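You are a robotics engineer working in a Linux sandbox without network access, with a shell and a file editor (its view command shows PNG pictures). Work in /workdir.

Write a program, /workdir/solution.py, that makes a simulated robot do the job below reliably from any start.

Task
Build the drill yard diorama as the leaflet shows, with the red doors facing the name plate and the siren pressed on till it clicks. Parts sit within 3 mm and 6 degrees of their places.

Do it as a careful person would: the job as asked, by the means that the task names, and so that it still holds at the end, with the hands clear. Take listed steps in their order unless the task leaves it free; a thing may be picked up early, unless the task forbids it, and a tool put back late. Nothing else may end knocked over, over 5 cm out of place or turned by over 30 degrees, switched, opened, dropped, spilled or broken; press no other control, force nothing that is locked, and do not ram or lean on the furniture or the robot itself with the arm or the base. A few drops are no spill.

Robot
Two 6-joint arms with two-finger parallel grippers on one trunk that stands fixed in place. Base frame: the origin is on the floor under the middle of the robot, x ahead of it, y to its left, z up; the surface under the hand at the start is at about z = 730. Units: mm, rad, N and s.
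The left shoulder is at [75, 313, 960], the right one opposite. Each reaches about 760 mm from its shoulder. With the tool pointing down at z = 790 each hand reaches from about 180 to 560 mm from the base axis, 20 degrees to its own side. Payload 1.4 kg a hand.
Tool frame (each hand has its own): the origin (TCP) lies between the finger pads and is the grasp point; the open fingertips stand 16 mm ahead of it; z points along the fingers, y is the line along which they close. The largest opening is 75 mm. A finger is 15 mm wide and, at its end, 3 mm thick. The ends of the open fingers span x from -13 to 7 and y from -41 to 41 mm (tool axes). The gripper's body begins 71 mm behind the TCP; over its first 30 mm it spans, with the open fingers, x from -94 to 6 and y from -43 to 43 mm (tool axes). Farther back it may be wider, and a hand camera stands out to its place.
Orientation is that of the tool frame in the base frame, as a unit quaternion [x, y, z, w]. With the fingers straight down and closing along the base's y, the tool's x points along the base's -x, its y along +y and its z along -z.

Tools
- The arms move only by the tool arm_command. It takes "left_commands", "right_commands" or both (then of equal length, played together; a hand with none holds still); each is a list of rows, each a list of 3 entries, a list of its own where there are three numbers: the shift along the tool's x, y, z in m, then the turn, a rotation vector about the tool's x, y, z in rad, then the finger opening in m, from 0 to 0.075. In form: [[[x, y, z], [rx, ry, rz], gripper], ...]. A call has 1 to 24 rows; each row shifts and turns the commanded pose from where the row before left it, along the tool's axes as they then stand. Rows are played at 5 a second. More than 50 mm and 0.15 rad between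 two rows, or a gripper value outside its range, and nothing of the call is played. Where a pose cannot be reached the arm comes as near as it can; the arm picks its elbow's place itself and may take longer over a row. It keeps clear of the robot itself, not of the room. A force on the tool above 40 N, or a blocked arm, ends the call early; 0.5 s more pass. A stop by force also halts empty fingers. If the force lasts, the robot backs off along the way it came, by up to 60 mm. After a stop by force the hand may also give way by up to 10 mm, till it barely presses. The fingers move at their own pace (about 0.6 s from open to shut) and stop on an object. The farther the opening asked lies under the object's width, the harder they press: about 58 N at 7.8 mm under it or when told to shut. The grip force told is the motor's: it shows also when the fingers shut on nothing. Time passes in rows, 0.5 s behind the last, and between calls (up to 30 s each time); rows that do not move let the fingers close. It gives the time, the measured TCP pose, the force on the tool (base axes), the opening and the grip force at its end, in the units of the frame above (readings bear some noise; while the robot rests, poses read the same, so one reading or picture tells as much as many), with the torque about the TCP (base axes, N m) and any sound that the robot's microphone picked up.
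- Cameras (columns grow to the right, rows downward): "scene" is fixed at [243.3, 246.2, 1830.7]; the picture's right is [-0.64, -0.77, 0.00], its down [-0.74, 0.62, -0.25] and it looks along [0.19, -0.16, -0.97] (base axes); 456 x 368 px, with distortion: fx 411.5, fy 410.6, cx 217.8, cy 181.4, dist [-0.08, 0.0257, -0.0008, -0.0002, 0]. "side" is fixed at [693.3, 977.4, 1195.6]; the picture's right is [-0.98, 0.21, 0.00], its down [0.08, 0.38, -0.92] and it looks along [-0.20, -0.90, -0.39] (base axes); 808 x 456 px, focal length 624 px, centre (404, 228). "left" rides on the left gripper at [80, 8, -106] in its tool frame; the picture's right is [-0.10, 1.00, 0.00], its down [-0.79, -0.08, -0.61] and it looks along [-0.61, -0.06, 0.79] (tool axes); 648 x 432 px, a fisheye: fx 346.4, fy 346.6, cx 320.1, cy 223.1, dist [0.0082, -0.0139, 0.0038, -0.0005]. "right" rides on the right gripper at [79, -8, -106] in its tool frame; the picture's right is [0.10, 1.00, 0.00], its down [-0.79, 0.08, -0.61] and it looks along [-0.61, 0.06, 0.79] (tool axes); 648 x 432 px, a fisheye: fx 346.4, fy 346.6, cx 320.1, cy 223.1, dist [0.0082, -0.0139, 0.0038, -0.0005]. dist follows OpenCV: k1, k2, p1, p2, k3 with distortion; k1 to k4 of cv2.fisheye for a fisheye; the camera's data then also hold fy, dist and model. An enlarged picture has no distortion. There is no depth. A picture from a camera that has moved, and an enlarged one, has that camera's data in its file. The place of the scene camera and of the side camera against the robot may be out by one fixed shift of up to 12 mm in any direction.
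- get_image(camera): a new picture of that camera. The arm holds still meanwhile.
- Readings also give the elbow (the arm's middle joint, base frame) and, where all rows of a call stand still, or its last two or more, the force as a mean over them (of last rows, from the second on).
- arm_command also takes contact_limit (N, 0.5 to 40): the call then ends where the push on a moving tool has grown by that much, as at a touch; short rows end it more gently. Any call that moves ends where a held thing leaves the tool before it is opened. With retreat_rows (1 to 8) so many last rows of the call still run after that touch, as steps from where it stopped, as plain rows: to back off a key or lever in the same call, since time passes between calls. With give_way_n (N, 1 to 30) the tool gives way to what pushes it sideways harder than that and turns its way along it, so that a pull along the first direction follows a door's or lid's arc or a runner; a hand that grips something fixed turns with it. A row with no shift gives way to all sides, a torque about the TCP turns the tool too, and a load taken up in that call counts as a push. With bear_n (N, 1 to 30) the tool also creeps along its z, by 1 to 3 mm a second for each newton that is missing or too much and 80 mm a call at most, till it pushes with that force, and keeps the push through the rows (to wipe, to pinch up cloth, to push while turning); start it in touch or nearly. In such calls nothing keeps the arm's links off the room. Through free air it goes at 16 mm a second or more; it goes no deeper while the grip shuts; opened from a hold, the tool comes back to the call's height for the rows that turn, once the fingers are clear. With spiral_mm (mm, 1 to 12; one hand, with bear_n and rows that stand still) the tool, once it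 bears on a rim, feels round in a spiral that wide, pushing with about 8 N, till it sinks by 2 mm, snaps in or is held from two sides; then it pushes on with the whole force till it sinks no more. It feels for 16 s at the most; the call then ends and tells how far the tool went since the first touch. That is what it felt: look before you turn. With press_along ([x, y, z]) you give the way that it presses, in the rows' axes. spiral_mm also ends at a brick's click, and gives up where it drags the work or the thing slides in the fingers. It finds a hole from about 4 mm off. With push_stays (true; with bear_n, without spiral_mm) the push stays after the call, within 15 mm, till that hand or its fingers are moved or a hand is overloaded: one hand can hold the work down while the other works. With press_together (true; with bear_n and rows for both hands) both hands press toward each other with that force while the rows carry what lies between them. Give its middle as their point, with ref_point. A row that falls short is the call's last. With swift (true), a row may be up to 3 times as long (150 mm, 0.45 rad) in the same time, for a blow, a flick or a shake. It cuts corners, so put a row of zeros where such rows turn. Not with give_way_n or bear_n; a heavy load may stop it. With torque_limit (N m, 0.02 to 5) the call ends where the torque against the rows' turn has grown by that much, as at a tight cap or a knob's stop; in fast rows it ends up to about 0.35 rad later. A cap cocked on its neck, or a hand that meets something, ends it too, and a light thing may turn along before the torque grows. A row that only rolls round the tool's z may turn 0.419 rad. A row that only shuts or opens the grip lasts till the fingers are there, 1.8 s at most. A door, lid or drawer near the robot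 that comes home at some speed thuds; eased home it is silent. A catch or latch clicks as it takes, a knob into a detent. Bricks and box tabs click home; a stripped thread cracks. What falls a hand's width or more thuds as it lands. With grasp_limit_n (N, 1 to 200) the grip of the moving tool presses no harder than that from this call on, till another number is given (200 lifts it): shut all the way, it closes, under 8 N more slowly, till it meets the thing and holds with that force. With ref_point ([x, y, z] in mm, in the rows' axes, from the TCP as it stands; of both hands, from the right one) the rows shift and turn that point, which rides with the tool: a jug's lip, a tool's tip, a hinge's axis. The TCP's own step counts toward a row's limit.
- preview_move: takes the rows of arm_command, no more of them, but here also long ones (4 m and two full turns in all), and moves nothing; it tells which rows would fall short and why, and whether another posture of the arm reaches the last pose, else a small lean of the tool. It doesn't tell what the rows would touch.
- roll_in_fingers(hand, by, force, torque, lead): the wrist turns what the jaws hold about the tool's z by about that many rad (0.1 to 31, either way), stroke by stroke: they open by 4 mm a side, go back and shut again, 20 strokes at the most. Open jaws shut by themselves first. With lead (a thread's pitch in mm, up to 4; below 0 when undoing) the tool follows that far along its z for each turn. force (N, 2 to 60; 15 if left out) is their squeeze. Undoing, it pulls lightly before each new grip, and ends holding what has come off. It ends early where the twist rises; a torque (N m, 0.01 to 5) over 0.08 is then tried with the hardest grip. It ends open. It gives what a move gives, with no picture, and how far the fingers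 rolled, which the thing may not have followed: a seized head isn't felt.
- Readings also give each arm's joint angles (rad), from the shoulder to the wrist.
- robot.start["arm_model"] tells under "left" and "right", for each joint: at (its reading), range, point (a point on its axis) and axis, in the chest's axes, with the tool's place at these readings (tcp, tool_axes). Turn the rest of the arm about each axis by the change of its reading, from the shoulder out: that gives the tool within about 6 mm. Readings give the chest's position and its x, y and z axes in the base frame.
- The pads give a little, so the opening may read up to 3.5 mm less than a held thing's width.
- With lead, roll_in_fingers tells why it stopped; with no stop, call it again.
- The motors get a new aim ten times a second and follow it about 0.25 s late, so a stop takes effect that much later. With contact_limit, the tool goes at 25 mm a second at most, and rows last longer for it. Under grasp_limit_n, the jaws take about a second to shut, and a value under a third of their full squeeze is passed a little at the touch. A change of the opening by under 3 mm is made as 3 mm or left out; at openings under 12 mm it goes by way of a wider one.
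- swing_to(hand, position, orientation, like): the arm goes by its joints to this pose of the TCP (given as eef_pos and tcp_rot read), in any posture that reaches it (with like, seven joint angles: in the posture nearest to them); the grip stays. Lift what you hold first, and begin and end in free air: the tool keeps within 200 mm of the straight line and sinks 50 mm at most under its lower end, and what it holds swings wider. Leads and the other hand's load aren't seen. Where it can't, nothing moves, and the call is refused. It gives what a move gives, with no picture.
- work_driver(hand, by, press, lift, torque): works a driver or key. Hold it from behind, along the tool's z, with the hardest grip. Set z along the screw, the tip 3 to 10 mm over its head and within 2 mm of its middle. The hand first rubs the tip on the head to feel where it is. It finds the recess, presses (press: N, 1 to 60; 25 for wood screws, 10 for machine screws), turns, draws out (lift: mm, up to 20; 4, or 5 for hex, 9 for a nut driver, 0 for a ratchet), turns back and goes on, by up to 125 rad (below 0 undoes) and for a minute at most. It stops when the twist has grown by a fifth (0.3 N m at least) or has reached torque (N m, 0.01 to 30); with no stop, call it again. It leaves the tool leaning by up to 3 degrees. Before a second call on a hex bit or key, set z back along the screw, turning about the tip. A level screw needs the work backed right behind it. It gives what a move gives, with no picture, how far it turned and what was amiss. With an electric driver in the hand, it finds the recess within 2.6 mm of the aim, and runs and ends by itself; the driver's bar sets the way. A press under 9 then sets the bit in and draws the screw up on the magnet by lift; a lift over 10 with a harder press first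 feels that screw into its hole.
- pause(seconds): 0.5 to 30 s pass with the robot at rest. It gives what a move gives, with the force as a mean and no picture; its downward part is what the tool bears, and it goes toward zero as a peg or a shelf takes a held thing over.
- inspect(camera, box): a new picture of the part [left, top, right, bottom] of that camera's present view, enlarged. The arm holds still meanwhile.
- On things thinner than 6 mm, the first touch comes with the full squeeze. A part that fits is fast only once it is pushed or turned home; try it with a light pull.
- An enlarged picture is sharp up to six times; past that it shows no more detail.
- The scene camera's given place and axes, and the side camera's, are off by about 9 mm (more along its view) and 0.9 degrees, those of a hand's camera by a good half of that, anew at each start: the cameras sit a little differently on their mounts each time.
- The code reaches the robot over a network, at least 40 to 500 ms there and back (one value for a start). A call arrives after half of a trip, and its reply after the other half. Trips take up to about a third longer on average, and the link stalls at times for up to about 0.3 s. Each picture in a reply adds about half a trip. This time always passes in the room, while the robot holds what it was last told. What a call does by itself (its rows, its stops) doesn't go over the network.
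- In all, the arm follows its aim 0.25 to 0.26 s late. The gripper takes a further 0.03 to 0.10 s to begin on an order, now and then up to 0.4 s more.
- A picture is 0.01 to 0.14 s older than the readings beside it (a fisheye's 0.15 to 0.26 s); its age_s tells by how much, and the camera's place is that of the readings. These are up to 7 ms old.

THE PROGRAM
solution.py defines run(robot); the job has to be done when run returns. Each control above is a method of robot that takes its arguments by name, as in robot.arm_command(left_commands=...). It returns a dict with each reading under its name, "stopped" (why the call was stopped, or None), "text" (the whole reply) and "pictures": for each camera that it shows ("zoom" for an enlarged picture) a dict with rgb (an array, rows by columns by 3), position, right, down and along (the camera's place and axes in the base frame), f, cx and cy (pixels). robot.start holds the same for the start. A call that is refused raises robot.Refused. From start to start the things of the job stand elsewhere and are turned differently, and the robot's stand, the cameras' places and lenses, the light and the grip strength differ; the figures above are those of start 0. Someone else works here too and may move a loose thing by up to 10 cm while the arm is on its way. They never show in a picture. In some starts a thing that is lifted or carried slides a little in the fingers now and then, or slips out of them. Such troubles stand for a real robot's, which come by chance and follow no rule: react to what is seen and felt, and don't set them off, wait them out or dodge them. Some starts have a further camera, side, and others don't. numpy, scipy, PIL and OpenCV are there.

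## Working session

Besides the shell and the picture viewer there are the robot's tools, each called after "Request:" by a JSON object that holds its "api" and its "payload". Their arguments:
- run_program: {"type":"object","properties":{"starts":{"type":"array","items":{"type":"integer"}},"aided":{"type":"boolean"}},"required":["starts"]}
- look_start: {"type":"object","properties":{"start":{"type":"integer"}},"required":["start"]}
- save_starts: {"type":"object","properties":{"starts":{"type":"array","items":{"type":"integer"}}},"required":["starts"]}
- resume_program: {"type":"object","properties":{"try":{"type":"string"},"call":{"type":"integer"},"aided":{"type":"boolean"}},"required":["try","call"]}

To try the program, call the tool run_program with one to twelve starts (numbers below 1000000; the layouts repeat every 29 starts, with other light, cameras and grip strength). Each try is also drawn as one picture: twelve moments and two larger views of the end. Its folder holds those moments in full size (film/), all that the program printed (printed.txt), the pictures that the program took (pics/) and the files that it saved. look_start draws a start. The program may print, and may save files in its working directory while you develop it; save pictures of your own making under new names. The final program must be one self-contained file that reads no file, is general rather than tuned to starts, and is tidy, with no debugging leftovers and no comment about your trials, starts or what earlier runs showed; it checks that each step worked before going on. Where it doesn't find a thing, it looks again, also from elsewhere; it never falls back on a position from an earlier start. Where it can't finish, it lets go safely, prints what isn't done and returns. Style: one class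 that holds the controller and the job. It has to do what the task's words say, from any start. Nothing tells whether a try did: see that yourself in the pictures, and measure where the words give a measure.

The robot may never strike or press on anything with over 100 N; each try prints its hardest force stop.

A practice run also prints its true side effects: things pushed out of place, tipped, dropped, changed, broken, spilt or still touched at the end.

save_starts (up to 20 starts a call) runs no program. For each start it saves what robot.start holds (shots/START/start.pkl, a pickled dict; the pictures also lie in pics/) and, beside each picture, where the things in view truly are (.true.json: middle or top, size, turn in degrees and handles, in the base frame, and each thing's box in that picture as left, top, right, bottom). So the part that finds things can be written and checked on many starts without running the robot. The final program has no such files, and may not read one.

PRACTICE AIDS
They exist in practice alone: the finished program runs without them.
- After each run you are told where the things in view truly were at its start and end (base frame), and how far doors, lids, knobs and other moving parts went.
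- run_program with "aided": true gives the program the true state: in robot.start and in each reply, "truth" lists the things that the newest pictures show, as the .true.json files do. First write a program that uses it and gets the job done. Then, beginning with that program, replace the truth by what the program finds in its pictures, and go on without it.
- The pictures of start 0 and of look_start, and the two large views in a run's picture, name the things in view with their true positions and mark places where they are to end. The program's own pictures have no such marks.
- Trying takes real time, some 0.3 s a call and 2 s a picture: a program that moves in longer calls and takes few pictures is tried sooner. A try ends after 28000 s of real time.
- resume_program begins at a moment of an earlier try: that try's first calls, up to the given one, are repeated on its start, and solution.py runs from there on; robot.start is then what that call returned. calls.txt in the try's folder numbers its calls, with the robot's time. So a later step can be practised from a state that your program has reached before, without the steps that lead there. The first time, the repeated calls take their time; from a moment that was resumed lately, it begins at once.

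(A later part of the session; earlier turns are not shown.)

```bash
cd /workdir; ls; wc -l src/*.py dev/*.py; cat build.sh
```

```text
__pycache__
build.sh
dev
pics
runs
shots
solution.py
src
start0
    95 src/a_geom.py
    54 src/b_shapes.py
   151 src/b_things.py
   304 src/c_vision.py
   134 src/d_arm.py
   117 src/e_belief.py
   163 src/f_motion.py
   303 src/g_look.py
    84 src/h_plan.py
   114 src/i_hands.py
    73 src/j_job.py
     4 dev/ed.py
    50 dev/fing.py
    68 dev/geo.py
    81 dev/kin.py
    32 dev/lib.py
    11 dev/mont.py
    32 dev/ov.py
    51 dev/par.py
    38 dev/plantest.py
    10 dev/plot.py
    17 dev/rec.py
    15 dev/replay.py
    16 dev/t1.py
    15 dev/t2.py
    14 dev/t3.py
    27 dev/t4.py
    16 dev/t5.py
     9 dev/t6.py
    35 dev/t7.py
    22 dev/t8.py
    11 dev/t9.py
    14 dev/tail_collect.py
    10 dev/tail_dev.py
    67 dev/trace.py
    10 dev/tru.py
  2267 total
#!/bin/bash
cd /workdir; cat src/[a-y]_*.py ${1:-src/z_run.py} > solution.py; python3 -m py_compile solution.py; wc -l solution.py
```

```bash
cd /workdir; cat src/a_geom.py src/b_shapes.py src/b_things.py
```

```text
import functools
import itertools
from types import SimpleNamespace as Bag

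import cv2
import numpy as np
from scipy.linalg import block_diag
from scipy.spatial import ConvexHull
from scipy.spatial.transform import Rotation

# ---------------------------------------------------------------- poses

X, Y, Z = np.eye(3)
DEG = np.pi / 180


def turn(vector):
    return cv2.Rodrigues(np.asarray(vector, float))[0]


def turn_of(R):
    return Rotation.from_matrix(R[:3, :3]).as_rotvec()


def pose(R=np.eye(3), p=(0, 0, 0)):
    T = np.eye(4)
    T[:3, :3], T[:3, 3] = R, p
    return T


def shift(*p):
    return pose(p=np.ravel(p))


def skew(v):
    return np.cross(np.eye(3), v)


def spin(axis, angles):
    """The pose, or the stack of poses, turned about a unit axis."""
    angles, K = np.asarray(angles, float)[..., None, None], np.pad(skew(axis), (0, 1))
    return np.eye(4) + np.sin(angles) * K + (1 - np.cos(angles)) * (K @ K)


def inv(T):
    """The inverse of one pose or of a stack of poses."""
    out = np.zeros_like(T)
    out[..., :3, :3] = np.swapaxes(T[..., :3, :3], -1, -2)
    out[..., :3, 3:] = -out[..., :3, :3] @ T[..., :3, 3:]
    out[..., 3, 3] = 1
    return out


def at(T, points):
    """Points carried by one pose or by a stack of poses."""
    points = np.asarray(points, float)
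    if points.ndim == 1:
        return T[..., :3, :3] @ points + T[..., :3, 3]
    return points @ np.swapaxes(T[..., :3, :3], -1, -2) + T[..., None, :3, 3]


def about(pivot, twist):
    """The motion that turns by twist[3:] about a point and shifts it by twist[:3]."""
    R = turn(twist[3:])
    return pose(R, pivot - R @ pivot + twist[:3])


def twist_between(A, B):
    """Shift and turn, in the outer frame's axes, that take pose A to pose B."""
    return np.r_[B[:3, 3] - A[:3, 3], turn_of(B[:3, :3] @ A[:3, :3].T)]


def close(A, B, mm, degrees):
    twist = twist_between(A, B)
    return norm(twist[:3]) < mm and norm(twist[3:]) < degrees * DEG


def blend(A, B, share):
    return about(A[:3, 3], twist_between(A, B) * share) @ A


def norm(v):
    return np.linalg.norm(v, axis=-1)


def unit(v):
    return v / (norm(v)[..., None] + 1e-12)


def spread(mm, degrees, R=np.eye(3)):
    """The covariance of a twist, from its deviations along and about the axes R."""
    axes = np.kron(np.eye(2), R)
    return axes @ np.diag(np.r_[np.ones(3) * mm, np.ones(3) * degrees * DEG] ** 2) @ axes.T


# ---------------------------------------------------------------- shapes (mm)

BRICK, TILE, CREAM, DOOR = (146, 83, 62), (138, 73, 57), (218, 207, 190), (150, 46, 40)
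PANE, SLATE, ROAD, PAVING = (57, 57, 54), (79, 81, 86), (100, 100, 101), (184, 177, 163)
WOOD, PINE, YELLOW, WHITE = (90, 63, 41), (178, 146, 98), (200, 165, 75), (225, 220, 205)
BLUE, RED, GREEN, BAND = (56, 88, 135), (190, 55, 50), (55, 82, 62), (175, 155, 135)
GREY, CLOTH, IRON, GLASS = (143, 143, 136), (95, 118, 99), (68, 69, 72), (220, 205, 152)
STONE, BRASS, PAPER, CARBON = (170, 160, 143), (150, 115, 45), (220, 210, 195), (52, 52, 52)


def solid(points, colour, top=None, hole=False):
    """A convex piece: its planes with their colours, and its edges with the normals beside them."""
    points = np.asarray(points, float)
    hull = ConvexHull(points)
    _, first, face = np.unique(hull.equations.round(4) + 0.0, axis=0, return_index=True, return_inverse=True)
    planes = hull.equations[first]
    edges = [(*np.intersect1d(hull.simplices[i], hull.simplices[j]), face[i], face[j])
             for i, row in enumerate(hull.neighbors) for j in row if face[i] < face[j]]
    a, b, left, right = np.array(edges).T
    colours = np.where(planes[:, 2:3] * (-1 if hole else 1) > 0.99, top or colour, colour)
    return Bag(points=points, planes=planes, colours=colours, hole=hole, ends=(a, b),
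               edges=np.stack([points[a], points[b], planes[left, :3], planes[right, :3]], 1))


def loft(levels, colour, centre=(0, 0), **more):
    """A piece with rectangular cross sections: (z, half length, half width) each."""
    return solid([(centre[0] + i * x, centre[1] + j * y, z)
                  for z, x, y in levels for i in (-1, 1) for j in (-1, 1)], colour, **more)


def box(xs, ys, zs, colour, **more):
    return solid(list(itertools.product(xs, ys, zs)), colour, **more)


def lathe(levels, colour, centre=(0, 0), sides=24, **more):
    """A round piece: (z, radius) each."""
    angles = np.arange(sides) * 2 * np.pi / sides
    return solid([(centre[0] + r * np.cos(a), centre[1] + r * np.sin(a), z)
                  for z, r in levels for a in angles], colour, **more)


def shape(pieces):
    """Pieces joined into one thing; those marked as holes are cut out of the others."""
    counts = [len(p.planes) for p in pieces]
    points = np.vstack([p.points for p in pieces])
    edges = np.vstack([p.edges for p in pieces])
    hole = np.array([p.hole for p in pieces])
    return Bag(planes=np.vstack([p.planes for p in pieces]), colours=np.vstack([p.colours for p in pieces]),
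               starts=np.cumsum([0] + counts[:-1]), owner=np.repeat(np.arange(len(pieces)), counts),
               hole=hole, edges=edges, sharp=(edges[:, 2] * edges[:, 3]).sum(1) < 0.88,
               hollow=np.repeat(hole, [len(p.edges) for p in pieces]),
               low=points.min(0), high=points.max(0), pieces=pieces)


# ---------------------------------------------------------------- the kit (mm)
# Each thing's origin is the middle of its underside; doors and name plate face its -y.

TABLE_Z, BOARD_HEIGHT, BASE_HEIGHT, PLUG_HEIGHT = 730, 9, 14, 8
TOWER_SITE, HOUSE_SITE, BUTT_SITE = (-72, 24), (28, 26), (104, 34)
POST_SITES, HOLDER_SITES = ((-108, -46), (108, -46)), ((320, 30), (320, 90))
PINCH = np.array([0.5, 0, 13])  # the spot between the fingertips, in the tool's frame
DOWN = pose(np.diag([-1.0, 1, -1]))
FINGER = ((16, -6, 0, 2.8), (-9, -29, 0.8, 7.2), (-30, -48, 2, 16), (-50, -80, 4.3, 24.4), (-60, -90, 4.3, 24.4))
FINGER_FRONT = 6.5  # with FINGER's z, x of the back edge, inner and outer face


def plug(z, x, y, centre=(0, 0)):
    return loft([(z, x, y), (z + PLUG_HEIGHT - 2, x, y), (z + PLUG_HEIGHT, x - 2, y - 2)], CREAM, centre)


def recess(x, y):
    return loft([(0, x, y), (PLUG_HEIGHT, x, y)], BRICK, hole=True)


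def walls(x, y, z):
    return [loft([(0, x, y), (z - 4, x, y)], BRICK), loft([(z - 4, x, y), (z, x, y)], BAND),
            loft([(z - 1, x - 0.7, y - 0.7), (z + 0.05, x - 0.7, y - 0.7)], TILE),
            plug(z, x - 6.3, y - 6.3), recess(x - 5.8, y - 5.8)]


def framed(face, depth, xs, zs, colour):
    """A window or door leaf in its frame, on the wall that lies so many quarter turns from the front."""
    def sheet(rim, proud, paint):
        corners = itertools.product((xs[0] + rim, xs[1] - rim), (1 - depth, -depth - proud),
                                    (zs[0] and zs[0] + rim, zs[1] - rim))
        return solid(at(spin(Z, face * np.pi / 2), list(corners)), paint)
    return [sheet(0, 0.05, CREAM), sheet(1.3, 0.1, colour)]


def doors(depth, middle, half, height):
    return [piece for xs in ((-half, 0.7), (-0.7, half))
            for piece in framed(0, depth, np.add(xs, middle), (0, height), DOOR)]


def base_pieces():
    z = BASE_HEIGHT
    pieces = [loft([(0, 130, 70), (z - 0.1, 130, 70)], WOOD), box((-42, 42), (-70.2, -69), (1.5, 11), BRASS),
              box((-128.7, 128.7), (-7.4, 68.7), (z - 1, z), PAVING),
              box((-128.7, 128.7), (-68.7, -7.4), (z - 1, z), ROAD),
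              plug(z, 21.7, 21.7, TOWER_SITE), plug(z, 39.7, 19.7, HOUSE_SITE),
              lathe([(z, 19), (z + 8, 19)], CREAM, BUTT_SITE),
              lathe([(z + 0.01, 15.7), (z + 8, 15.7)], PAVING, BUTT_SITE, hole=True)]
    for site in POST_SITES:
        pieces += [lathe([(z, 11), (z + 1.5, 11)], CREAM, site), lathe([(2, 7.5), (z + 1.5, 7.5)], IRON, site, hole=True)]
    pieces += [box((x - 0.7, x + 0.7), (-63.5, -10.8), (z - 1, z + 0.05), WHITE) for x in (-13, 28.1, 69.2)]
    pieces += [solid([(x + dx + side, y, h) for dx, y in ((0, -13.5), (10, -40.3))
                      for side in (-0.7, 0.7) for h in (z - 1, z + 0.05)], YELLOW)
               for x in -92.8 + 9.1 * np.arange(6)]
    return pieces


@functools.cache
def fingers(opening):
    """A gripper's two fingers and its body, in the tool's frame."""
    pieces = [solid([(x, side * (opening / 2 + y), z) for z, back, *faces in pair
                     for x in (back, FINGER_FRONT) for y in faces], CARBON)
              for side in (-1, 1) for pair in zip(FINGER, FINGER[1:])]
    form = shape(pieces + [box((-90, FINGER_FRONT), (-43, 43), (-90, -55), CARBON)])
    level = form.edges[:, :2, 2]
    form.edges, form.sharp, form.hollow = (
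        values[(level.max(1) > -50) & ((level[:, 0] != level[:, 1]) | (level[:, 0] == FINGER[0][0]))]
        for values in (form.edges, form.sharp, form.hollow))
    return form


def kind(name, pieces, blocks=None, turns=1, key=None, rests=(), width=None, spots=(), sides=(0,), slants=(0, 0)):
    """A sort of thing.

    blocks are boxes (two corners each) that enclose it, turns is its symmetry about z and key the colour
    that gives it away. rests are its ways to lie other than upright, as an axis and degrees. The fingers
    take it across its width at the spots (x, z), from the sides (degrees about z), and at need askew by up
    to the slants (degrees about z and x).
    """
    form = shape(pieces)
    blocks = np.array(blocks or [(form.low, form.high)], float)
    corners = np.vstack([piece.points for piece in pieces])
    rests = [spin(axis, degrees * DEG) for axis, degrees in ((Z, 0), *rests)]
    rests = [shift(0, 0, -at(rest, corners)[:, 2].min()) @ rest for rest in rests]
    counts = np.ceil((blocks[:, 1] - blocks[:, 0]) / 20).astype(int) + 1
    skin = [point for (low, high), count in zip(blocks, counts) if width
            for point in itertools.product(*map(np.linspace, low, high, count))]
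    return Bag(name=name, form=form, blocks=blocks, middle=(form.low + form.high) / 2, corners=corners,
               radius=norm(form.high - form.low) / 2, skin=np.array(skin), key=key, rests=rests,
               turns=spin(Z, np.arange(turns) * 2 * np.pi / turns),
               width=width, spots=spots, sides=sides, slants=slants, grasps=None)


def storey(name, trim, turns):
    return kind(name, walls(28, 28, 50) + trim, [((-28, -28, 0), (28, 28, 50)), ((-22, -22, 50), (22, 22, 58))],
                turns, BRICK, [(X, 90), (X, 180)] + [(X, -90), (Y, 90), (Y, -90)] * (turns == 1), 56,
                [(0, 26), (0, 38)], range(0, 360 // turns, 90), (26, 18))


ROUND = 24
STOREY = storey("storey", [], 4)
GROUND = storey("ground storey", doors(28, 0, 12.5, 39.3), 1)
WINDOW = storey("window storey", [p for k in range(4) for p in framed(k, 28, (-10.4, 10.4), (13.7, 38.7), PANE)], 4)
HOUSE_TRIM = [p for k in (1, 3) for p in framed(k, 46, (-9.4, 9.4), (16, 35.2), PANE)]
HOUSE_TRAITS = dict(blocks=[((-46, -26, 0), (46, 26, 48)), ((-40, -20, 48), (40, 20, 56))], key=BRICK, width=52,
                    rests=[(X, 90), (X, -90), (Y, 90), (Y, -90), (X, 180)],
                    spots=[(x, z) for x in (-36, -18, 0, 18, 36) for z in (24, 36)], slants=(26, 18))
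SHELL = kind("pump house", walls(46, 26, 48) + HOUSE_TRIM, turns=2, **HOUSE_TRAITS)
HOUSE = kind("pump house", walls(46, 26, 48) + HOUSE_TRIM + doors(26, -21, 16, 37) + doors(26, 21, 16, 37),
             sides=(0, 180), **HOUSE_TRAITS)
ROOF = kind("roof", [loft([(0, 49, 29), (9.6, 49, 29)], STONE), loft([(9.6, 49, 29), (25.8, 49, 0.2)], SLATE),
                     loft([(24.5, 49, 1.3), (26.6, 49, 1.3)], TILE), recess(40.2, 20.2)],
            [((-49, -29, 0), (49, 29, 10)), ((-49, -22, 10), (49, 22, 18)), ((-49, -9, 18), (49, 9, 27))],
            2, SLATE, [(X, 150), (Y, 90)], 58, [(x, z) for x in (-32, -16, 0, 16, 32) for z in (5, 6.5, 8)],
            slants=(26, 0))
DECK = kind("roof deck", [loft([(0, 29, 29), (12, 29, 29)], STONE), recess(22.2, 22.2),
                          lathe([(12, 6.9), (24.7, 6.9)], IRON), lathe([(24.7, 4.6), (30, 4.6), (31, 3.4)], IRON)]
            + [box(*[(-28, 28), (y - 0.9, y + 0.9)][::order], (20.8, 22.6), YELLOW)
               for order in (1, -1) for y in (-27.3, 27.3)],
            [((-29, -29, 0), (29, 29, 23)), ((-5, -5, 23), (5, 5, 31))],
            4, STONE, [(X, 90), (X, 163)], 58, [(x, z) for x in (-14, 0, 14) for z in (5.5, 7, 9)],
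            slants=(26, 0))
SIREN = kind("siren", [lathe([(0, 9.5), (13.4, 9.5)], DOOR), lathe([(13.4, 10.6), (16.4, 5.8), (18, 1)], RED),
                       lathe([(0, 4.8), (7, 4.8)], DOOR, hole=True)],
             turns=ROUND, key=RED, rests=[(X, 85), (X, 153)], width=20, spots=[(0, 5.5), (0, 7), (0, 9)])
BUTT = kind("water butt", [lathe([(0, 13), (2, 15), (36.2, 15), (38, 3)], BLUE)]
            + [lathe([(z - 0.6, 15.3), (z + 0.6, 15.3)], IRON) for z in (15.3, 29.8)],
            turns=ROUND, key=BLUE, rests=[(X, 90)], width=30, spots=[(0, 19), (0, 25)])
POST = kind("lantern post", [lathe([(0, 7), (28.8, 7), (34, 2.2)], GREEN, sides=16),
                             lathe([(29, 2.2), (76.5, 2.2)], GREEN, sides=16),
                             lathe([(76.5, 3.7), (87.4, 6.8)], GLASS, sides=16),
                             lathe([(87.4, 7.6), (95, 1.5), (97, 1)], GREEN, sides=16)],
            turns=ROUND, key=GREEN, rests=[(X, 90)], width=14, spots=[(0, 21), (0, 24)])
BASE = kind("base", base_pieces(), [((-130, -70, 0), (130, 70, 14.5)), ((-94, 2, 14), (123, 53, 22))])
BOARD = kind("board", [loft([(0, 380, 160), (BOARD_HEIGHT, 380, 160)], PINE, top=GREY),
                       loft([(BOARD_HEIGHT, 15, 50), (BOARD_HEIGHT + 10, 15, 50)], PINE, (320, 60))],
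             [((-380, -160, -20), (380, 160, BOARD_HEIGHT)), ((305, 10, 0), (335, 110, BOARD_HEIGHT + 10))])
TABLE = kind("table", [box((-700, 545), (-260, 560), (-20, 0), CLOTH)],
             [((-700, -300, -100), (600, 600, 0)), ((545, -700, 0), (800, 600, 900))])
LEAFLET = kind("leaflet", [box((-210, 210), (0, 307), (-2, 0), PAPER)])
LEAFLET_SITE = shift(0, 233, 0) @ spin(X, 60 * DEG)  # about where it leans, in the board's frame
TRUNK = kind("trunk", [box((-100, 135), (-390, 390), (800, 905), CARBON)])
PARKED_HAND = kind("parked hand", [box((-120, 110), (-70, 70), (-280, 16), CARBON)])

# The leaflet's steps: the part, the step that it stands on (or the base), its place there and how deep it goes in.
STEPS = ((BUTT, None, (*BUTT_SITE, BASE_HEIGHT), 8), (HOUSE, None, (*HOUSE_SITE, BASE_HEIGHT), 8),
         (ROOF, 1, (0, 0, 48), 8), (GROUND, None, (*TOWER_SITE, BASE_HEIGHT), 8), (WINDOW, 3, (0, 0, 50), 8),
         (WINDOW, 4, (0, 0, 50), 8), (DECK, 5, (0, 0, 50), 8), (SIREN, 6, (0, 0, 24.7), 6.3),
         (POST, None, (*POST_SITES[0], 2), 13.5), (POST, None, (*POST_SITES[1], 2), 13.5))
```

```bash
cd /workdir; cat src/c_vision.py src/d_arm.py
```

```text
# ---------------------------------------------------------------- pictures

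def view_of(picture):
    """A picture with its camera; T is the camera's pose: right, down, along and place."""
    axes = np.array([picture["right"], picture["down"], picture["along"]], float).T
    return Bag(rgb=picture["rgb"], T=pose(Rotation.from_matrix(axes).as_matrix(), picture["position"]),
               f=np.array([picture["f"], picture.get("fy", picture["f"])]),
               c=np.array([picture["cx"], picture["cy"]]) - 0.5,
               model=picture.get("model"), dist=picture.get("dist"), blurred={}, cast=np.zeros(3))


def bend(view, r):
    """How far from the picture's middle, in focal lengths, a ray of slope r lands."""
    k = view.dist
    if view.model == "fisheye":
        t = np.arctan(r)
        return t * (1 + t**2 * (k[0] + t**2 * (k[1] + t**2 * (k[2] + t**2 * k[3]))))
    if view.model == "radial":
        return r * (1 + k[0] * r**2 + k[1] * r**4)
    return r


def project(view, points):
    p = (np.asarray(points, float) - view.T[:3, 3]) @ view.T[:3, :3]
    slope = p[..., :2] / np.maximum(p[..., 2:], 1e-3)
    r = norm(slope)[..., None] + 1e-9
    return slope / r * bend(view, r) * view.f + view.c


def rays_through(view, pixels):
    flat = (np.asarray(pixels, float) - view.c) / view.f
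    slopes = np.tan(np.linspace(0, 1.4, 400))
    r = np.interp(norm(flat), bend(view, slopes), slopes)[..., None]
    return unit(np.concatenate([unit(flat) * r, np.ones_like(r)], -1)) @ view.T[:3, :3].T


def inside(view, pixels, margin=0):
    size = np.array(view.rgb.shape[1::-1])
    return ((pixels >= margin) & (pixels <= size - 1 - margin)).all(-1)


def sample(view, pixels, step=1.0):
    """The picture's colours at a table of pixels, smoothed to suit their spacing."""
    level = int(round(2 * np.log2(max(step, 1))))
    if level not in view.blurred:
        view.blurred[level] = cv2.GaussianBlur(view.rgb.astype(np.float32), (0, 0), 0.55 * 2 ** (level / 2))
    return cv2.remap(view.blurred[level], pixels.astype(np.float32), None, cv2.INTER_LINEAR,
                     borderMode=cv2.BORDER_REPLICATE)


def cast(things, eye, rays):
    """For rays from one point: how far each goes, the shaded colour it meets and that thing's number."""
    depth = np.full(len(rays), np.inf)
    colour = np.full((len(rays), 3), 140.0)
    which = np.full(len(rays), -1)
    for number, (form, T) in enumerate(things):
        origin, local = at(inv(T), eye), rays @ T[:3, :3] + 1e-9
        low, high = (form.low - origin) / local, (form.high - origin) / local
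        enter, leave = np.minimum(low, high).max(1), np.maximum(low, high).min(1)
        near = np.flatnonzero((enter <= leave) & (leave > 0) & (enter < depth))
        if not len(near):
            continue
        slant = (form.planes[:, :3] @ local[near].T).astype(np.float32)
        reach = -(form.planes @ np.r_[origin, 1]).astype(np.float32)[:, None] / slant
        enter = np.maximum.reduceat(np.where(slant < 0, reach, -np.inf), form.starts)
        leave = np.minimum.reduceat(np.where(slant > 0, reach, np.inf), form.starts)
        first = enter[~form.hole]
        for start, end in zip(enter[form.hole], leave[form.hole]):
            first = np.where((start < first + 0.05) & (first < end), end, first)
        first = np.where((first < leave[~form.hole]) & (first > 0), first, np.inf)
        piece, first = np.flatnonzero(~form.hole)[first.argmin(0)], first.min(0)
        hit = first < depth[near]
        own = (form.owner[:, None] == piece[hit]) | form.hole[form.owner, None]
        plane = ((reach[:, hit] == first[hit]) & own).argmax(0)
        up = form.planes[plane, :3] @ T[2, :3] * np.where(form.hole[form.owner[plane]], -1, 1)
        depth[near[hit]], which[near[hit]] = first[hit], number
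        colour[near[hit]] = form.colours[plane] * (0.72 + 0.28 * up)[:, None]
    return depth, colour, which


def edge_points(view, things, others, step, most):
    """Points on the things' visible edges, with the colours expected across each."""
    eye = view.T[:3, 3]
    ends = []
    for form, T in things:
        facing = np.einsum("eij,ej->ei", form.edges[:, 2:], at(inv(T), eye) - form.edges[:, 0]) > 0
        shown = form.sharp & (facing.any(1) | form.hollow) | (facing[:, 0] != facing[:, 1]) & ~form.hollow
        ends.append(at(T, form.edges[shown, :2].reshape(-1, 3)).reshape(-1, 2, 3))
    a, b = np.vstack(ends).transpose(1, 0, 2)
    length = norm(unit(a - eye) - unit(b - eye)) * view.f[0]
    total = np.cumsum(length)
    marks = np.arange(0.5, min(total[-1] / (2 * step), 6 * most)) * max(2 * step, total[-1] / (6 * most))
    edge = np.minimum(np.searchsorted(total, marks), len(a) - 1)
    points = b[edge] + (a - b)[edge] * ((total[edge] - marks) / length[edge])[:, None]
    keep = np.flatnonzero(inside(view, project(view, points), 3 * step))
    distance = norm(points[keep] - eye)
    keep = keep[cast(things + others, eye, unit(points[keep] - eye))[0] > distance - 0.25]
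    keep = keep[np.linspace(0, len(keep) - 1, min(len(keep), most)).astype(int)]
    points, tangent = points[keep], unit(b - a)[edge[keep]]
    normal = unit(np.cross(points - eye, tangent))
    pitch = norm(points - eye) * step / view.f[0]
    across = points[:, None] + (normal * pitch[:, None])[:, None] * np.arange(-2.5, 3)[:, None]
    colours = cast(things + others, eye, unit(across.reshape(-1, 3) - eye))[1].reshape(-1, 6, 3)
    return Bag(points=points, tangent=tangent, normal=normal, pitch=pitch, colours=colours, edge=edge[keep])


OPPONENT = np.array([[0.33, 0.33, 0.33], [1.1, -1.1, 0], [0.5, 0.5, -1]], np.float32).T


def edge_likeness(view, e, step, reach):
    """How well the picture matches each expected edge, for shifts of -reach to reach steps across it."""
    pixel = project(view, e.points)
    across = project(view, e.points + e.normal * e.pitch[:, None]) - pixel
    along = unit(project(view, e.points + e.tangent * 0.1) - pixel) * 1.5 * step
    line = pixel[:, None] + across[:, None] * np.arange(-reach - 3.5, reach + 4)[:, None]
    seen = sum(sample(view, line + along[:, None] * k, step) for k in (-1, 0, 1)) / 3
    window = np.lib.stride_tricks.sliding_window_view
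    level = window(seen.mean(2), 8, 1).mean(2) + 12
    seen = window(np.diff(seen, axis=1) @ OPPONENT, 7, 1)
    steps = np.pad(np.diff(e.colours, axis=1) @ OPPONENT, ((0, 0), (2, 2), (0, 0)))
    wanted = 0.3 * steps[:, :-2] + 0.4 * steps[:, 1:-1] + 0.3 * steps[:, 2:]
    wanted = (wanted / (e.colours.mean((1, 2)) + 12)[:, None, None]).transpose(0, 2, 1)
    strength = (wanted**2).sum((1, 2))
    match = np.einsum("nsck,nck->ns", seen, wanted) / level
    energy = np.einsum("nsck,nsck->ns", seen, seen) / level**2
    likeness = np.maximum(2 * match / (strength[:, None] + energy + 0.001), 0) ** 2
    return likeness * inside(view, line[:, 4:-3]), strength / (strength + 0.01)


DRAWS = np.random.default_rng(0).normal(size=(3000, 6)) * np.linspace(0, 1.4, 3000)[:, None] ** 0.3


def settle(likeness, weight, slopes, rest, pull, twist, width):
    """From a first twist on, draw the edges to the likeliest shifts nearby. Returns twist and information."""
    shifts = np.arange(likeness.shape[1]) - likeness.shape[1] // 2
    for width in np.geomspace(max(width, 1.0), 0.9, 7):
        near = likeness * np.exp(-0.5 * ((shifts - (slopes @ twist)[:, None]) / width) ** 2)
        mass = near.sum(1) + 1e-9
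        goal = slopes @ twist + 1.5 * (near @ shifts / mass - slopes @ twist)
        trust = weight * near.max(1) ** 2 / (near.max(1) + 0.1)
        trust *= min(1, 60 / (trust.sum() + 1e-9)) / (0.45 * width) ** 2
        information = slopes.T @ (slopes * trust[:, None])
        twist = np.linalg.solve(information + pull, slopes.T @ (trust * goal) + pull @ rest)
    return twist, information


def fit(view, things, others, pivot, prior, most=260):
    """Move the things as one, within the prior covariance, till their edges match the picture.

    Returns the motion, its twist about the pivot, the picture's information on that twist,
    how much edge is in view and the share of it that matches (0 to 1).
    """
    pull = np.linalg.inv(prior)
    motion, twist, doubt = np.eye(4), np.zeros(6), prior
    result = Bag(motion=motion, twist=twist, information=np.zeros((6, 6)), edges=0.0, match=0.0)
    scale = view.f[0] / np.mean([norm(T[:3, 3] - view.T[:3, 3]) for _, T in things])
    size = max(np.sort(form.high - form.low)[1] for form, _ in things) * scale
    finest = max(1.0, min(scale / 4, size / 30))
    step = finest
    for stage in range(3):
        moved = [(form, motion @ T) for form, T in things]
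        centre = pivot + twist[:3]
        if stage == 0:
            lever = norm(things[0][1][:3, 3] - pivot) + size / scale / 2
            doubt_px = scale * np.sqrt(max(np.diag(prior)[:3]) + max(np.diag(prior)[3:]) * lever**2)
            step = np.clip(doubt_px / 5, finest, max(size / 22, finest))
        else:
            step = max(finest, step / 2.2) if stage == 1 else finest
        e = edge_points(view, moved, others, step, most if stage else most * 2 // 3)
        if len(e.points) < 8:
            return result
        slopes = np.c_[e.normal, np.cross(e.points - centre, e.normal)] / e.pitch[:, None]
        sway = np.sqrt(np.einsum("ni,ij,nj->n", slopes, doubt, slopes))
        reach = int(np.clip(2.5 * sway.max(), 6, 45))
        likeness, weight = edge_likeness(view, e, step, reach)
        firsts, width = [np.zeros(6)], 2.0 if stage == 1 else 1.3
        if stage == 0 and sway.mean() > 1.2:
            width = np.clip(sway.mean() / 4, 1.2, 3)
            soft = cv2.GaussianBlur(likeness.astype(np.float32), (int(4 * width) | 1, 1), width * 0.8)
            soft = np.pad(soft * weight[:, None].astype(np.float32), ((0, 0), (1, 1)))
            draws = DRAWS @ np.linalg.cholesky(prior).T
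            column = np.clip((slopes @ draws.T + reach + 1.5).astype(np.int32), 0, 2 * reach + 2)
            firsts = draws[np.argsort(-np.take_along_axis(soft, column, 1).sum(0))[:6]]
        best = None
        for first in firsts:
            change, information = settle(likeness, weight, slopes, -twist, pull, first, width)
            column = np.clip(slopes @ change + reach, 0, 2 * reach)
            close = np.exp(-0.5 * ((np.arange(2 * reach + 1) - column[:, None]) / 1.2) ** 2)
            match = weight @ (likeness * close).max(1) / (weight.sum() + 1e-9)
            merit = match - 0.004 * (twist + change) @ pull @ (twist + change)
            if best is None or merit > best[0]:
                best = merit, match, change, information
        _, match, change, information = best
        motion = about(centre, change) @ motion
        twist = np.r_[at(motion, pivot) - pivot, turn_of(motion)]
        doubt = np.linalg.inv(information + pull)
    error, span = 0.12 + 0.2 / scale, np.ptp(e.points, axis=0).max()  # errors that all edges may share
    ray = unit(e.points.mean(0) - view.T[:3, 3])
    shared = spread(error, error / span / DEG)
    shared[:3, :3] += np.outer(ray, ray) * (2.5 * error * view.f[0] / scale / span) ** 2
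    damping = np.linalg.inv(np.eye(6) + information @ shared)
    twist = np.linalg.solve(damping @ information + pull, damping @ (information + pull) @ twist)
    return Bag(motion=about(pivot, twist), twist=twist, information=damping @ information, edges=weight.sum(), match=match)


def tints(rgb):
    """Brightness, red against green and yellow against blue, as logarithms."""
    return np.log(np.asarray(rgb, np.float32) + 8) @ np.array([[1 / 3, 1, 0.5], [1 / 3, -1, 0.5], [1 / 3, 0, -1]], np.float32)


TINT_SCALE = np.array([0.3, 0.14, 0.16], np.float32)


def seen_tints(view, points, grain):
    """The tints that a table of points shows, over spots of grain mm, freed of the camera's colour cast."""
    step = grain * view.f[0] / norm(points - view.T[:3, 3]).mean()
    return tints(sample(view, project(view, points), step)) - view.cast


def balance(view, things, plain):
    """Take the picture's colour cast from where it shows the thing with the number plain."""
    height, width = view.rgb.shape[:2]
    pixels = np.stack(np.meshgrid(np.linspace(5, width - 5, 28), np.linspace(5, height - 5, 24)), -1)
    _, colour, which = cast(things, view.T[:3, 3], rays_through(view, pixels).reshape(-1, 3))
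    if (which == plain).sum() > 25:
        view.cast = np.median((tints(sample(view, pixels, 2)).reshape(-1, 3) - tints(colour))[which == plain], 0)


def agreement(view, sort, T, others):
    """The share of a thing that is in plain view, and the share of that which has the right colours."""
    eye = view.T[:3, 3]
    spots = at(T, sort.form.low + SPOTS * (sort.form.high - sort.form.low))
    rays = unit(spots - eye)
    depth, colour, which = cast([(sort.form, T)], eye, rays)
    own = which == 0
    shown = own & (cast(others, eye, rays)[0] > depth) & inside(view, project(view, spots))
    if shown.sum() < 12:
        return 0.0, 0.0
    off = (seen_tints(view, spots[None, shown], 1.5)[0] - tints(colour[shown])) / TINT_SCALE
    return shown.sum() / own.sum(), np.exp(-(off**2).sum(1) / 8).mean()


SPOTS = np.random.default_rng(1).random((500, 3))


def level_grid(centre, half, cell):
    xs, ys = (np.arange(-(h // cell), h // cell + 1) * cell for h in np.ones(2) * half)
    return centre + np.stack([*np.meshgrid(xs, ys), np.zeros((len(ys), len(xs)))], -1)


def patches(view, sort, centre, half, known, count):
    """The likeliest places, on a level around the centre, where a sort's key colour shows outside known things."""
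    cell = np.clip(sort.radius / 25, 1.5, 5)
    grid, eye = level_grid(centre, half, cell), view.T[:3, 3]
    off = seen_tints(view, grid, 1.5)[..., None, :] - tints(np.multiply([sort.key, GREY, CLOTH], 0.95))
    sharp = norm(off / (0.3, 0.04, 0.04))
    coarse = grid[::3, ::3]
    free = cast(known, eye, unit(coarse.reshape(-1, 3) - eye))[2].reshape(coarse.shape[:2]) < 0
    free = cv2.resize(cv2.erode(free.astype(np.uint8), np.ones((3, 3))), grid.shape[1::-1])
    likeness = np.exp(-0.5 * norm(off[..., 0, :] / TINT_SCALE) ** 2) * (sharp.argmin(-1) == 0)
    likeness *= free * inside(view, project(view, grid))
    width = min(sort.radius, 1.5 * sort.form.high[0]) / cell
    heat = cv2.GaussianBlur(likeness.astype(np.float32), (0, 0), width / 2)
    peaks = np.argwhere((heat == cv2.dilate(heat, np.ones((int(width) | 1,) * 2))) & (heat > 0.008))
    return [grid[i, j] for i, j in sorted(peaks, key=lambda p: -heat[p[0], p[1]])[:count]]


def guesses(view, sort, rest, centre, half, ground, count=2):
    """The poses of a thing, lying in one way on the level of the centre, whose drawings best match the picture."""
    cell, eye = max(sort.radius / 16, 1.0), view.T[:3, 3]
    middle = at(rest, sort.middle)
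    grid = level_grid(centre + Z * middle[2], np.add(half, 1.2 * sort.radius), cell)
    seen = np.ascontiguousarray(seen_tints(view, grid, cell) / TINT_SCALE, np.float32)
    patch = level_grid(centre + Z * middle[2], 1.2 * sort.radius, cell / 2)
    size = (len(patch) + 1) // 2
    rays = unit(patch.reshape(-1, 3) - eye)
    behind = cast(ground, eye, rays)[1]
    period = 360 // len(sort.turns) if abs(rest[2, 2]) > 0.99 else 360
    found = []
    for yaw in np.arange(0, period, 15):
        T = shift(centre) @ spin(Z, yaw * DEG) @ shift(-middle[0], -middle[1], 0) @ rest
        _, colour, which = cast([(sort.form, T)], eye, rays)
        drawn = np.where(which[:, None] == 0, colour, behind).reshape(patch.shape).astype(np.float32)
        drawn = tints(cv2.GaussianBlur(drawn, (0, 0), 1.1)[::2, ::2]) / TINT_SCALE
        mask = cv2.dilate((which == 0).reshape(patch.shape[:2]).astype(np.uint8), np.ones((11, 11)))[::2, ::2]
        score = np.nan_to_num(cv2.matchTemplate(seen, drawn, cv2.TM_CCOEFF_NORMED, mask=mask), posinf=0)
        i, j = np.unravel_index(score.argmax(), score.shape)
        found.append((score[i, j], shift(grid[i + size // 2, j + size // 2] - centre - Z * middle[2]) @ T))
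    return sorted(found, key=lambda guess: -guess[0])[:count]


def mosaic(whole, parts):
    """Enlarged pictures of one camera, joined into a single one."""
    f = parts[0].f
    corners = np.array([(corner - p.c) / p.f * f for p in parts for corner in (np.zeros(2), p.rgb.shape[1::-1])])
    size = tuple(np.ptp(corners, axis=0).astype(int))
    view = Bag(T=whole.T, f=f, c=-corners.min(0), model=None, dist=None, blurred={}, cast=whole.cast)
    pixels = np.stack(np.meshgrid(*map(np.arange, size)), -1)
    view.rgb = sample(whole, project(whole, whole.T[:3, 3] + rays_through(view, pixels))).astype(np.uint8)
    for p in parts:
        warp = np.c_[np.diag(f / p.f), view.c - p.c * f / p.f]
        cv2.warpAffine(p.rgb, warp, size, view.rgb, borderMode=cv2.BORDER_TRANSPARENT)
    return view


# ---------------------------------------------------------------- arms (mm, rad)

SIDES = {"left": 1, "right": -1}
AXES = np.array([Z, Y, Y, Y, X, Z])
UPPER_ARM, FOREARM, WRIST, HAND = 264, (245, 60), 74, np.array([-44, 0, -166.3])
LINKS = [np.eye(4), shift(20, 0, 0), shift(0, 0, UPPER_ARM) @ spin(Y, -np.pi / 2),
         shift(FOREARM[0], 0, FOREARM[1]) @ spin(Y, -np.pi / 2), shift(0, 0, -WRIST), np.eye(4)]
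LOW = np.array([-1.6, -1.3, 0.38, -1.536, -1.536, -2.059])
HIGH = np.array([1.6, 2.05, 2.9, 1.536, 1.536, 2.059])
STIFFNESS = np.array([80, 80, 80, 10, 10, 10]) * 1000.0  # N mm per rad


def shoulder(side):
    return np.array([60, 300 * side, 960.0])


def links(side, joints):
    """The frames of the six links and of the tool, for one posture or a stack of postures."""
    frames = [shift(shoulder(side))]
    for k, (link, axis) in enumerate(zip(LINKS, AXES)):
        frames.append(frames[-1] @ link @ spin(axis, joints[..., k]))
    return frames[1:] + [frames[-1] @ shift(HAND) @ DOWN]


def tool_at(side, joints):
    return links(side, joints)[-1]


def jacobian(side, joints, pivot):
    frames = np.array(links(side, joints)[:6])
    axes = np.einsum("kij,kj->ki", frames[:, :3, :3], AXES)
    return np.c_[np.cross(axes, pivot - frames[:, :3, 3]), axes].T


def joints_for(side, T):
    """The posture for a pose of the tool, or for a stack of them; not a number where it is too far."""
    level = T @ DOWN
    wrist = at(level, -HAND) - shoulder(side)
    yaw = np.arctan2(wrist[..., 1], wrist[..., 0])
    M = spin(Z, -yaw) @ level
    pitch = np.arctan2(M[..., 0, 2], M[..., 2, 2])
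    out = norm(wrist[..., :2]) - LINKS[1][0, 3] + WRIST * np.sin(pitch)
    up = wrist[..., 2] + WRIST * np.cos(pitch)
    fore = np.hypot(*FOREARM)
    cosine = (out**2 + up**2 - UPPER_ARM**2 - fore**2) / (2 * UPPER_ARM * fore)
    bent = np.arccos(np.where(abs(cosine) <= 1, cosine, np.nan))
    lean = np.arctan2(out, up) - np.arctan2(fore * np.sin(bent), UPPER_ARM + fore * cosine)
    elbow = bent + np.arctan2(FOREARM[1], FOREARM[0])
    return np.stack([yaw, lean, elbow, pitch - lean - elbow + np.pi, -np.arcsin(np.clip(M[..., 1, 2], -1, 1)),
                     np.arctan2(M[..., 1, 0], M[..., 1, 1])], -1)


def strain(joints):
    """A cost that grows near the joints' ends and is infinite past them."""
    room = np.nan_to_num(np.minimum(joints - LOW, HIGH - joints), nan=-1)
    return np.where(room.min(-1) > 0.035, (np.maximum(1 - room / 0.3, 0) ** 2).sum(-1), np.inf)


def hand_balls(inner, outer):
    """Balls (x, y, z, radius) in the tool's frame that cover the hand while its opening changes."""
    levels = np.array(FINGER)[::-1]
    balls = [(x, y, -72, 14) for x in (-5, -44, -83) for y in (-32, 0, 32)]
    balls += [(-44, 0, z, 33) for z in (-100, -133, -166)] + [(-80, 0, -98, 16), (88, 0, -117, 23)]
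    balls += [(x, 0, -117, 11) for x in (0, 20, 40, 60)]
    for z in (16, 10, 2, -9, -20, -30, -40, -50, -60):
        back, near, far = (np.interp(z, levels[:, 0], column) for column in levels.T[1:])
        balls += [(x, side * y, z, 0) for x in np.linspace(FINGER_FRONT, back, 2 + int(-back / 22))
                  for y in (inner / 2 + near, outer / 2 + far) for side in (-1, 1)]
    return np.array(balls)


def arm_balls(side, joints, hand):
    """The middles of the balls that cover a whole arm, and their radii."""
    frames = links(side, joints)
    fore = [(x, 0, FOREARM[1], 38) for x in (65, 125, 185, 245)]
    parts = ((frames[2], np.array(fore)), (frames[3], np.array([(0, 0, -40, 38), (55, 0, -WRIST, 38)])), (frames[6], hand))
    return (np.concatenate([at(T, balls[:, :3]) for T, balls in parts], -2),
            np.concatenate([balls[:, 3] for _, balls in parts]))


def gap_to(things, points, radii=0.0, most=40):
    """For each set of balls, the least gap to the blocks of the things (kind, pose), up to a most."""
    gap = np.full(len(points), float(most))
    if not len(points):
        return gap
    pad = np.max(radii) + most
    low, high = points.min(1) - pad, points.max(1) + pad
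    for sort, T in things:
        for block in sort.blocks:
            middle, half = at(T, block.mean(0)), (block[1] - block[0]) / 2
            extent = abs(T[:3, :3]) @ half
            near = ((low < middle + extent) & (high > middle - extent)).all(1)
            beyond = abs((points[near] - middle) @ T[:3, :3]) - half
            a, b, c = np.moveaxis(beyond, -1, 0)
            outside = np.sqrt(np.maximum(a, 0) ** 2 + np.maximum(b, 0) ** 2 + np.maximum(c, 0) ** 2)
            distance = outside + np.minimum(np.maximum(np.maximum(a, b), c), 0)
            gap[near] = np.minimum(gap[near], (distance - radii).min(1))
    return gap


def opening_for(sort):
    return min(75, sort.width + 20)


def grasps_of(sort):
    """The tool's poses in a part's frame for holding it, and for taking it.

    A part that is out of reach otherwise is taken askew; it turns into the hold `settled` as the fingers shut.
    """
    if sort.grasps is None:
        lowest = min(z for _, z in sort.spots)
        spots = list(itertools.product(sort.sides, sort.spots, np.arange(-180, 180, 7.5)))
        places = np.array([spin(Z, side * DEG) @ shift(x, 0, z) for side, (x, z), _ in spots])
        leans = spin(Y, np.array([lean for *_, lean in spots]) * DEG) @ DOWN @ shift(-PINCH)
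        x, z = np.array([spot for _, spot, _ in spots]).T

        def clear(tools, opening):
            balls = hand_balls(opening, opening)
            return gap_to([(sort, np.eye(4))], at(tools, balls[:, :3]), balls[:, 3]) > 3

        held = clear(places @ leans, sort.width + 12)
        places, leans, x, z = places[held], leans[held], x[held], z[held]
        takes, settled, extra = [], [], []
        for yaw, roll in itertools.product(*(np.unique(np.linspace(-most, most, 5)) for most in sort.slants)):
            tools = places @ spin(Z, yaw * DEG) @ spin(X, roll * DEG) @ leans
            fits = np.flatnonzero(clear(tools, 75) & (z > lowest) if yaw or roll else np.ones(len(z)))
            takes, settled = takes + [tools[fits]], settled + [fits]
            extra += [3.5 * bool(yaw or roll) + (yaw**2 + roll**2) / 150] * len(fits)
        sort.grasps = Bag(holds=places @ leans, costs=(x / 40) ** 2 + 1.5 * (z - lowest) / sort.form.high[2],
                          takes=np.vstack(takes), settled=np.concatenate(settled), extra=np.array(extra))
    return sort.grasps
```

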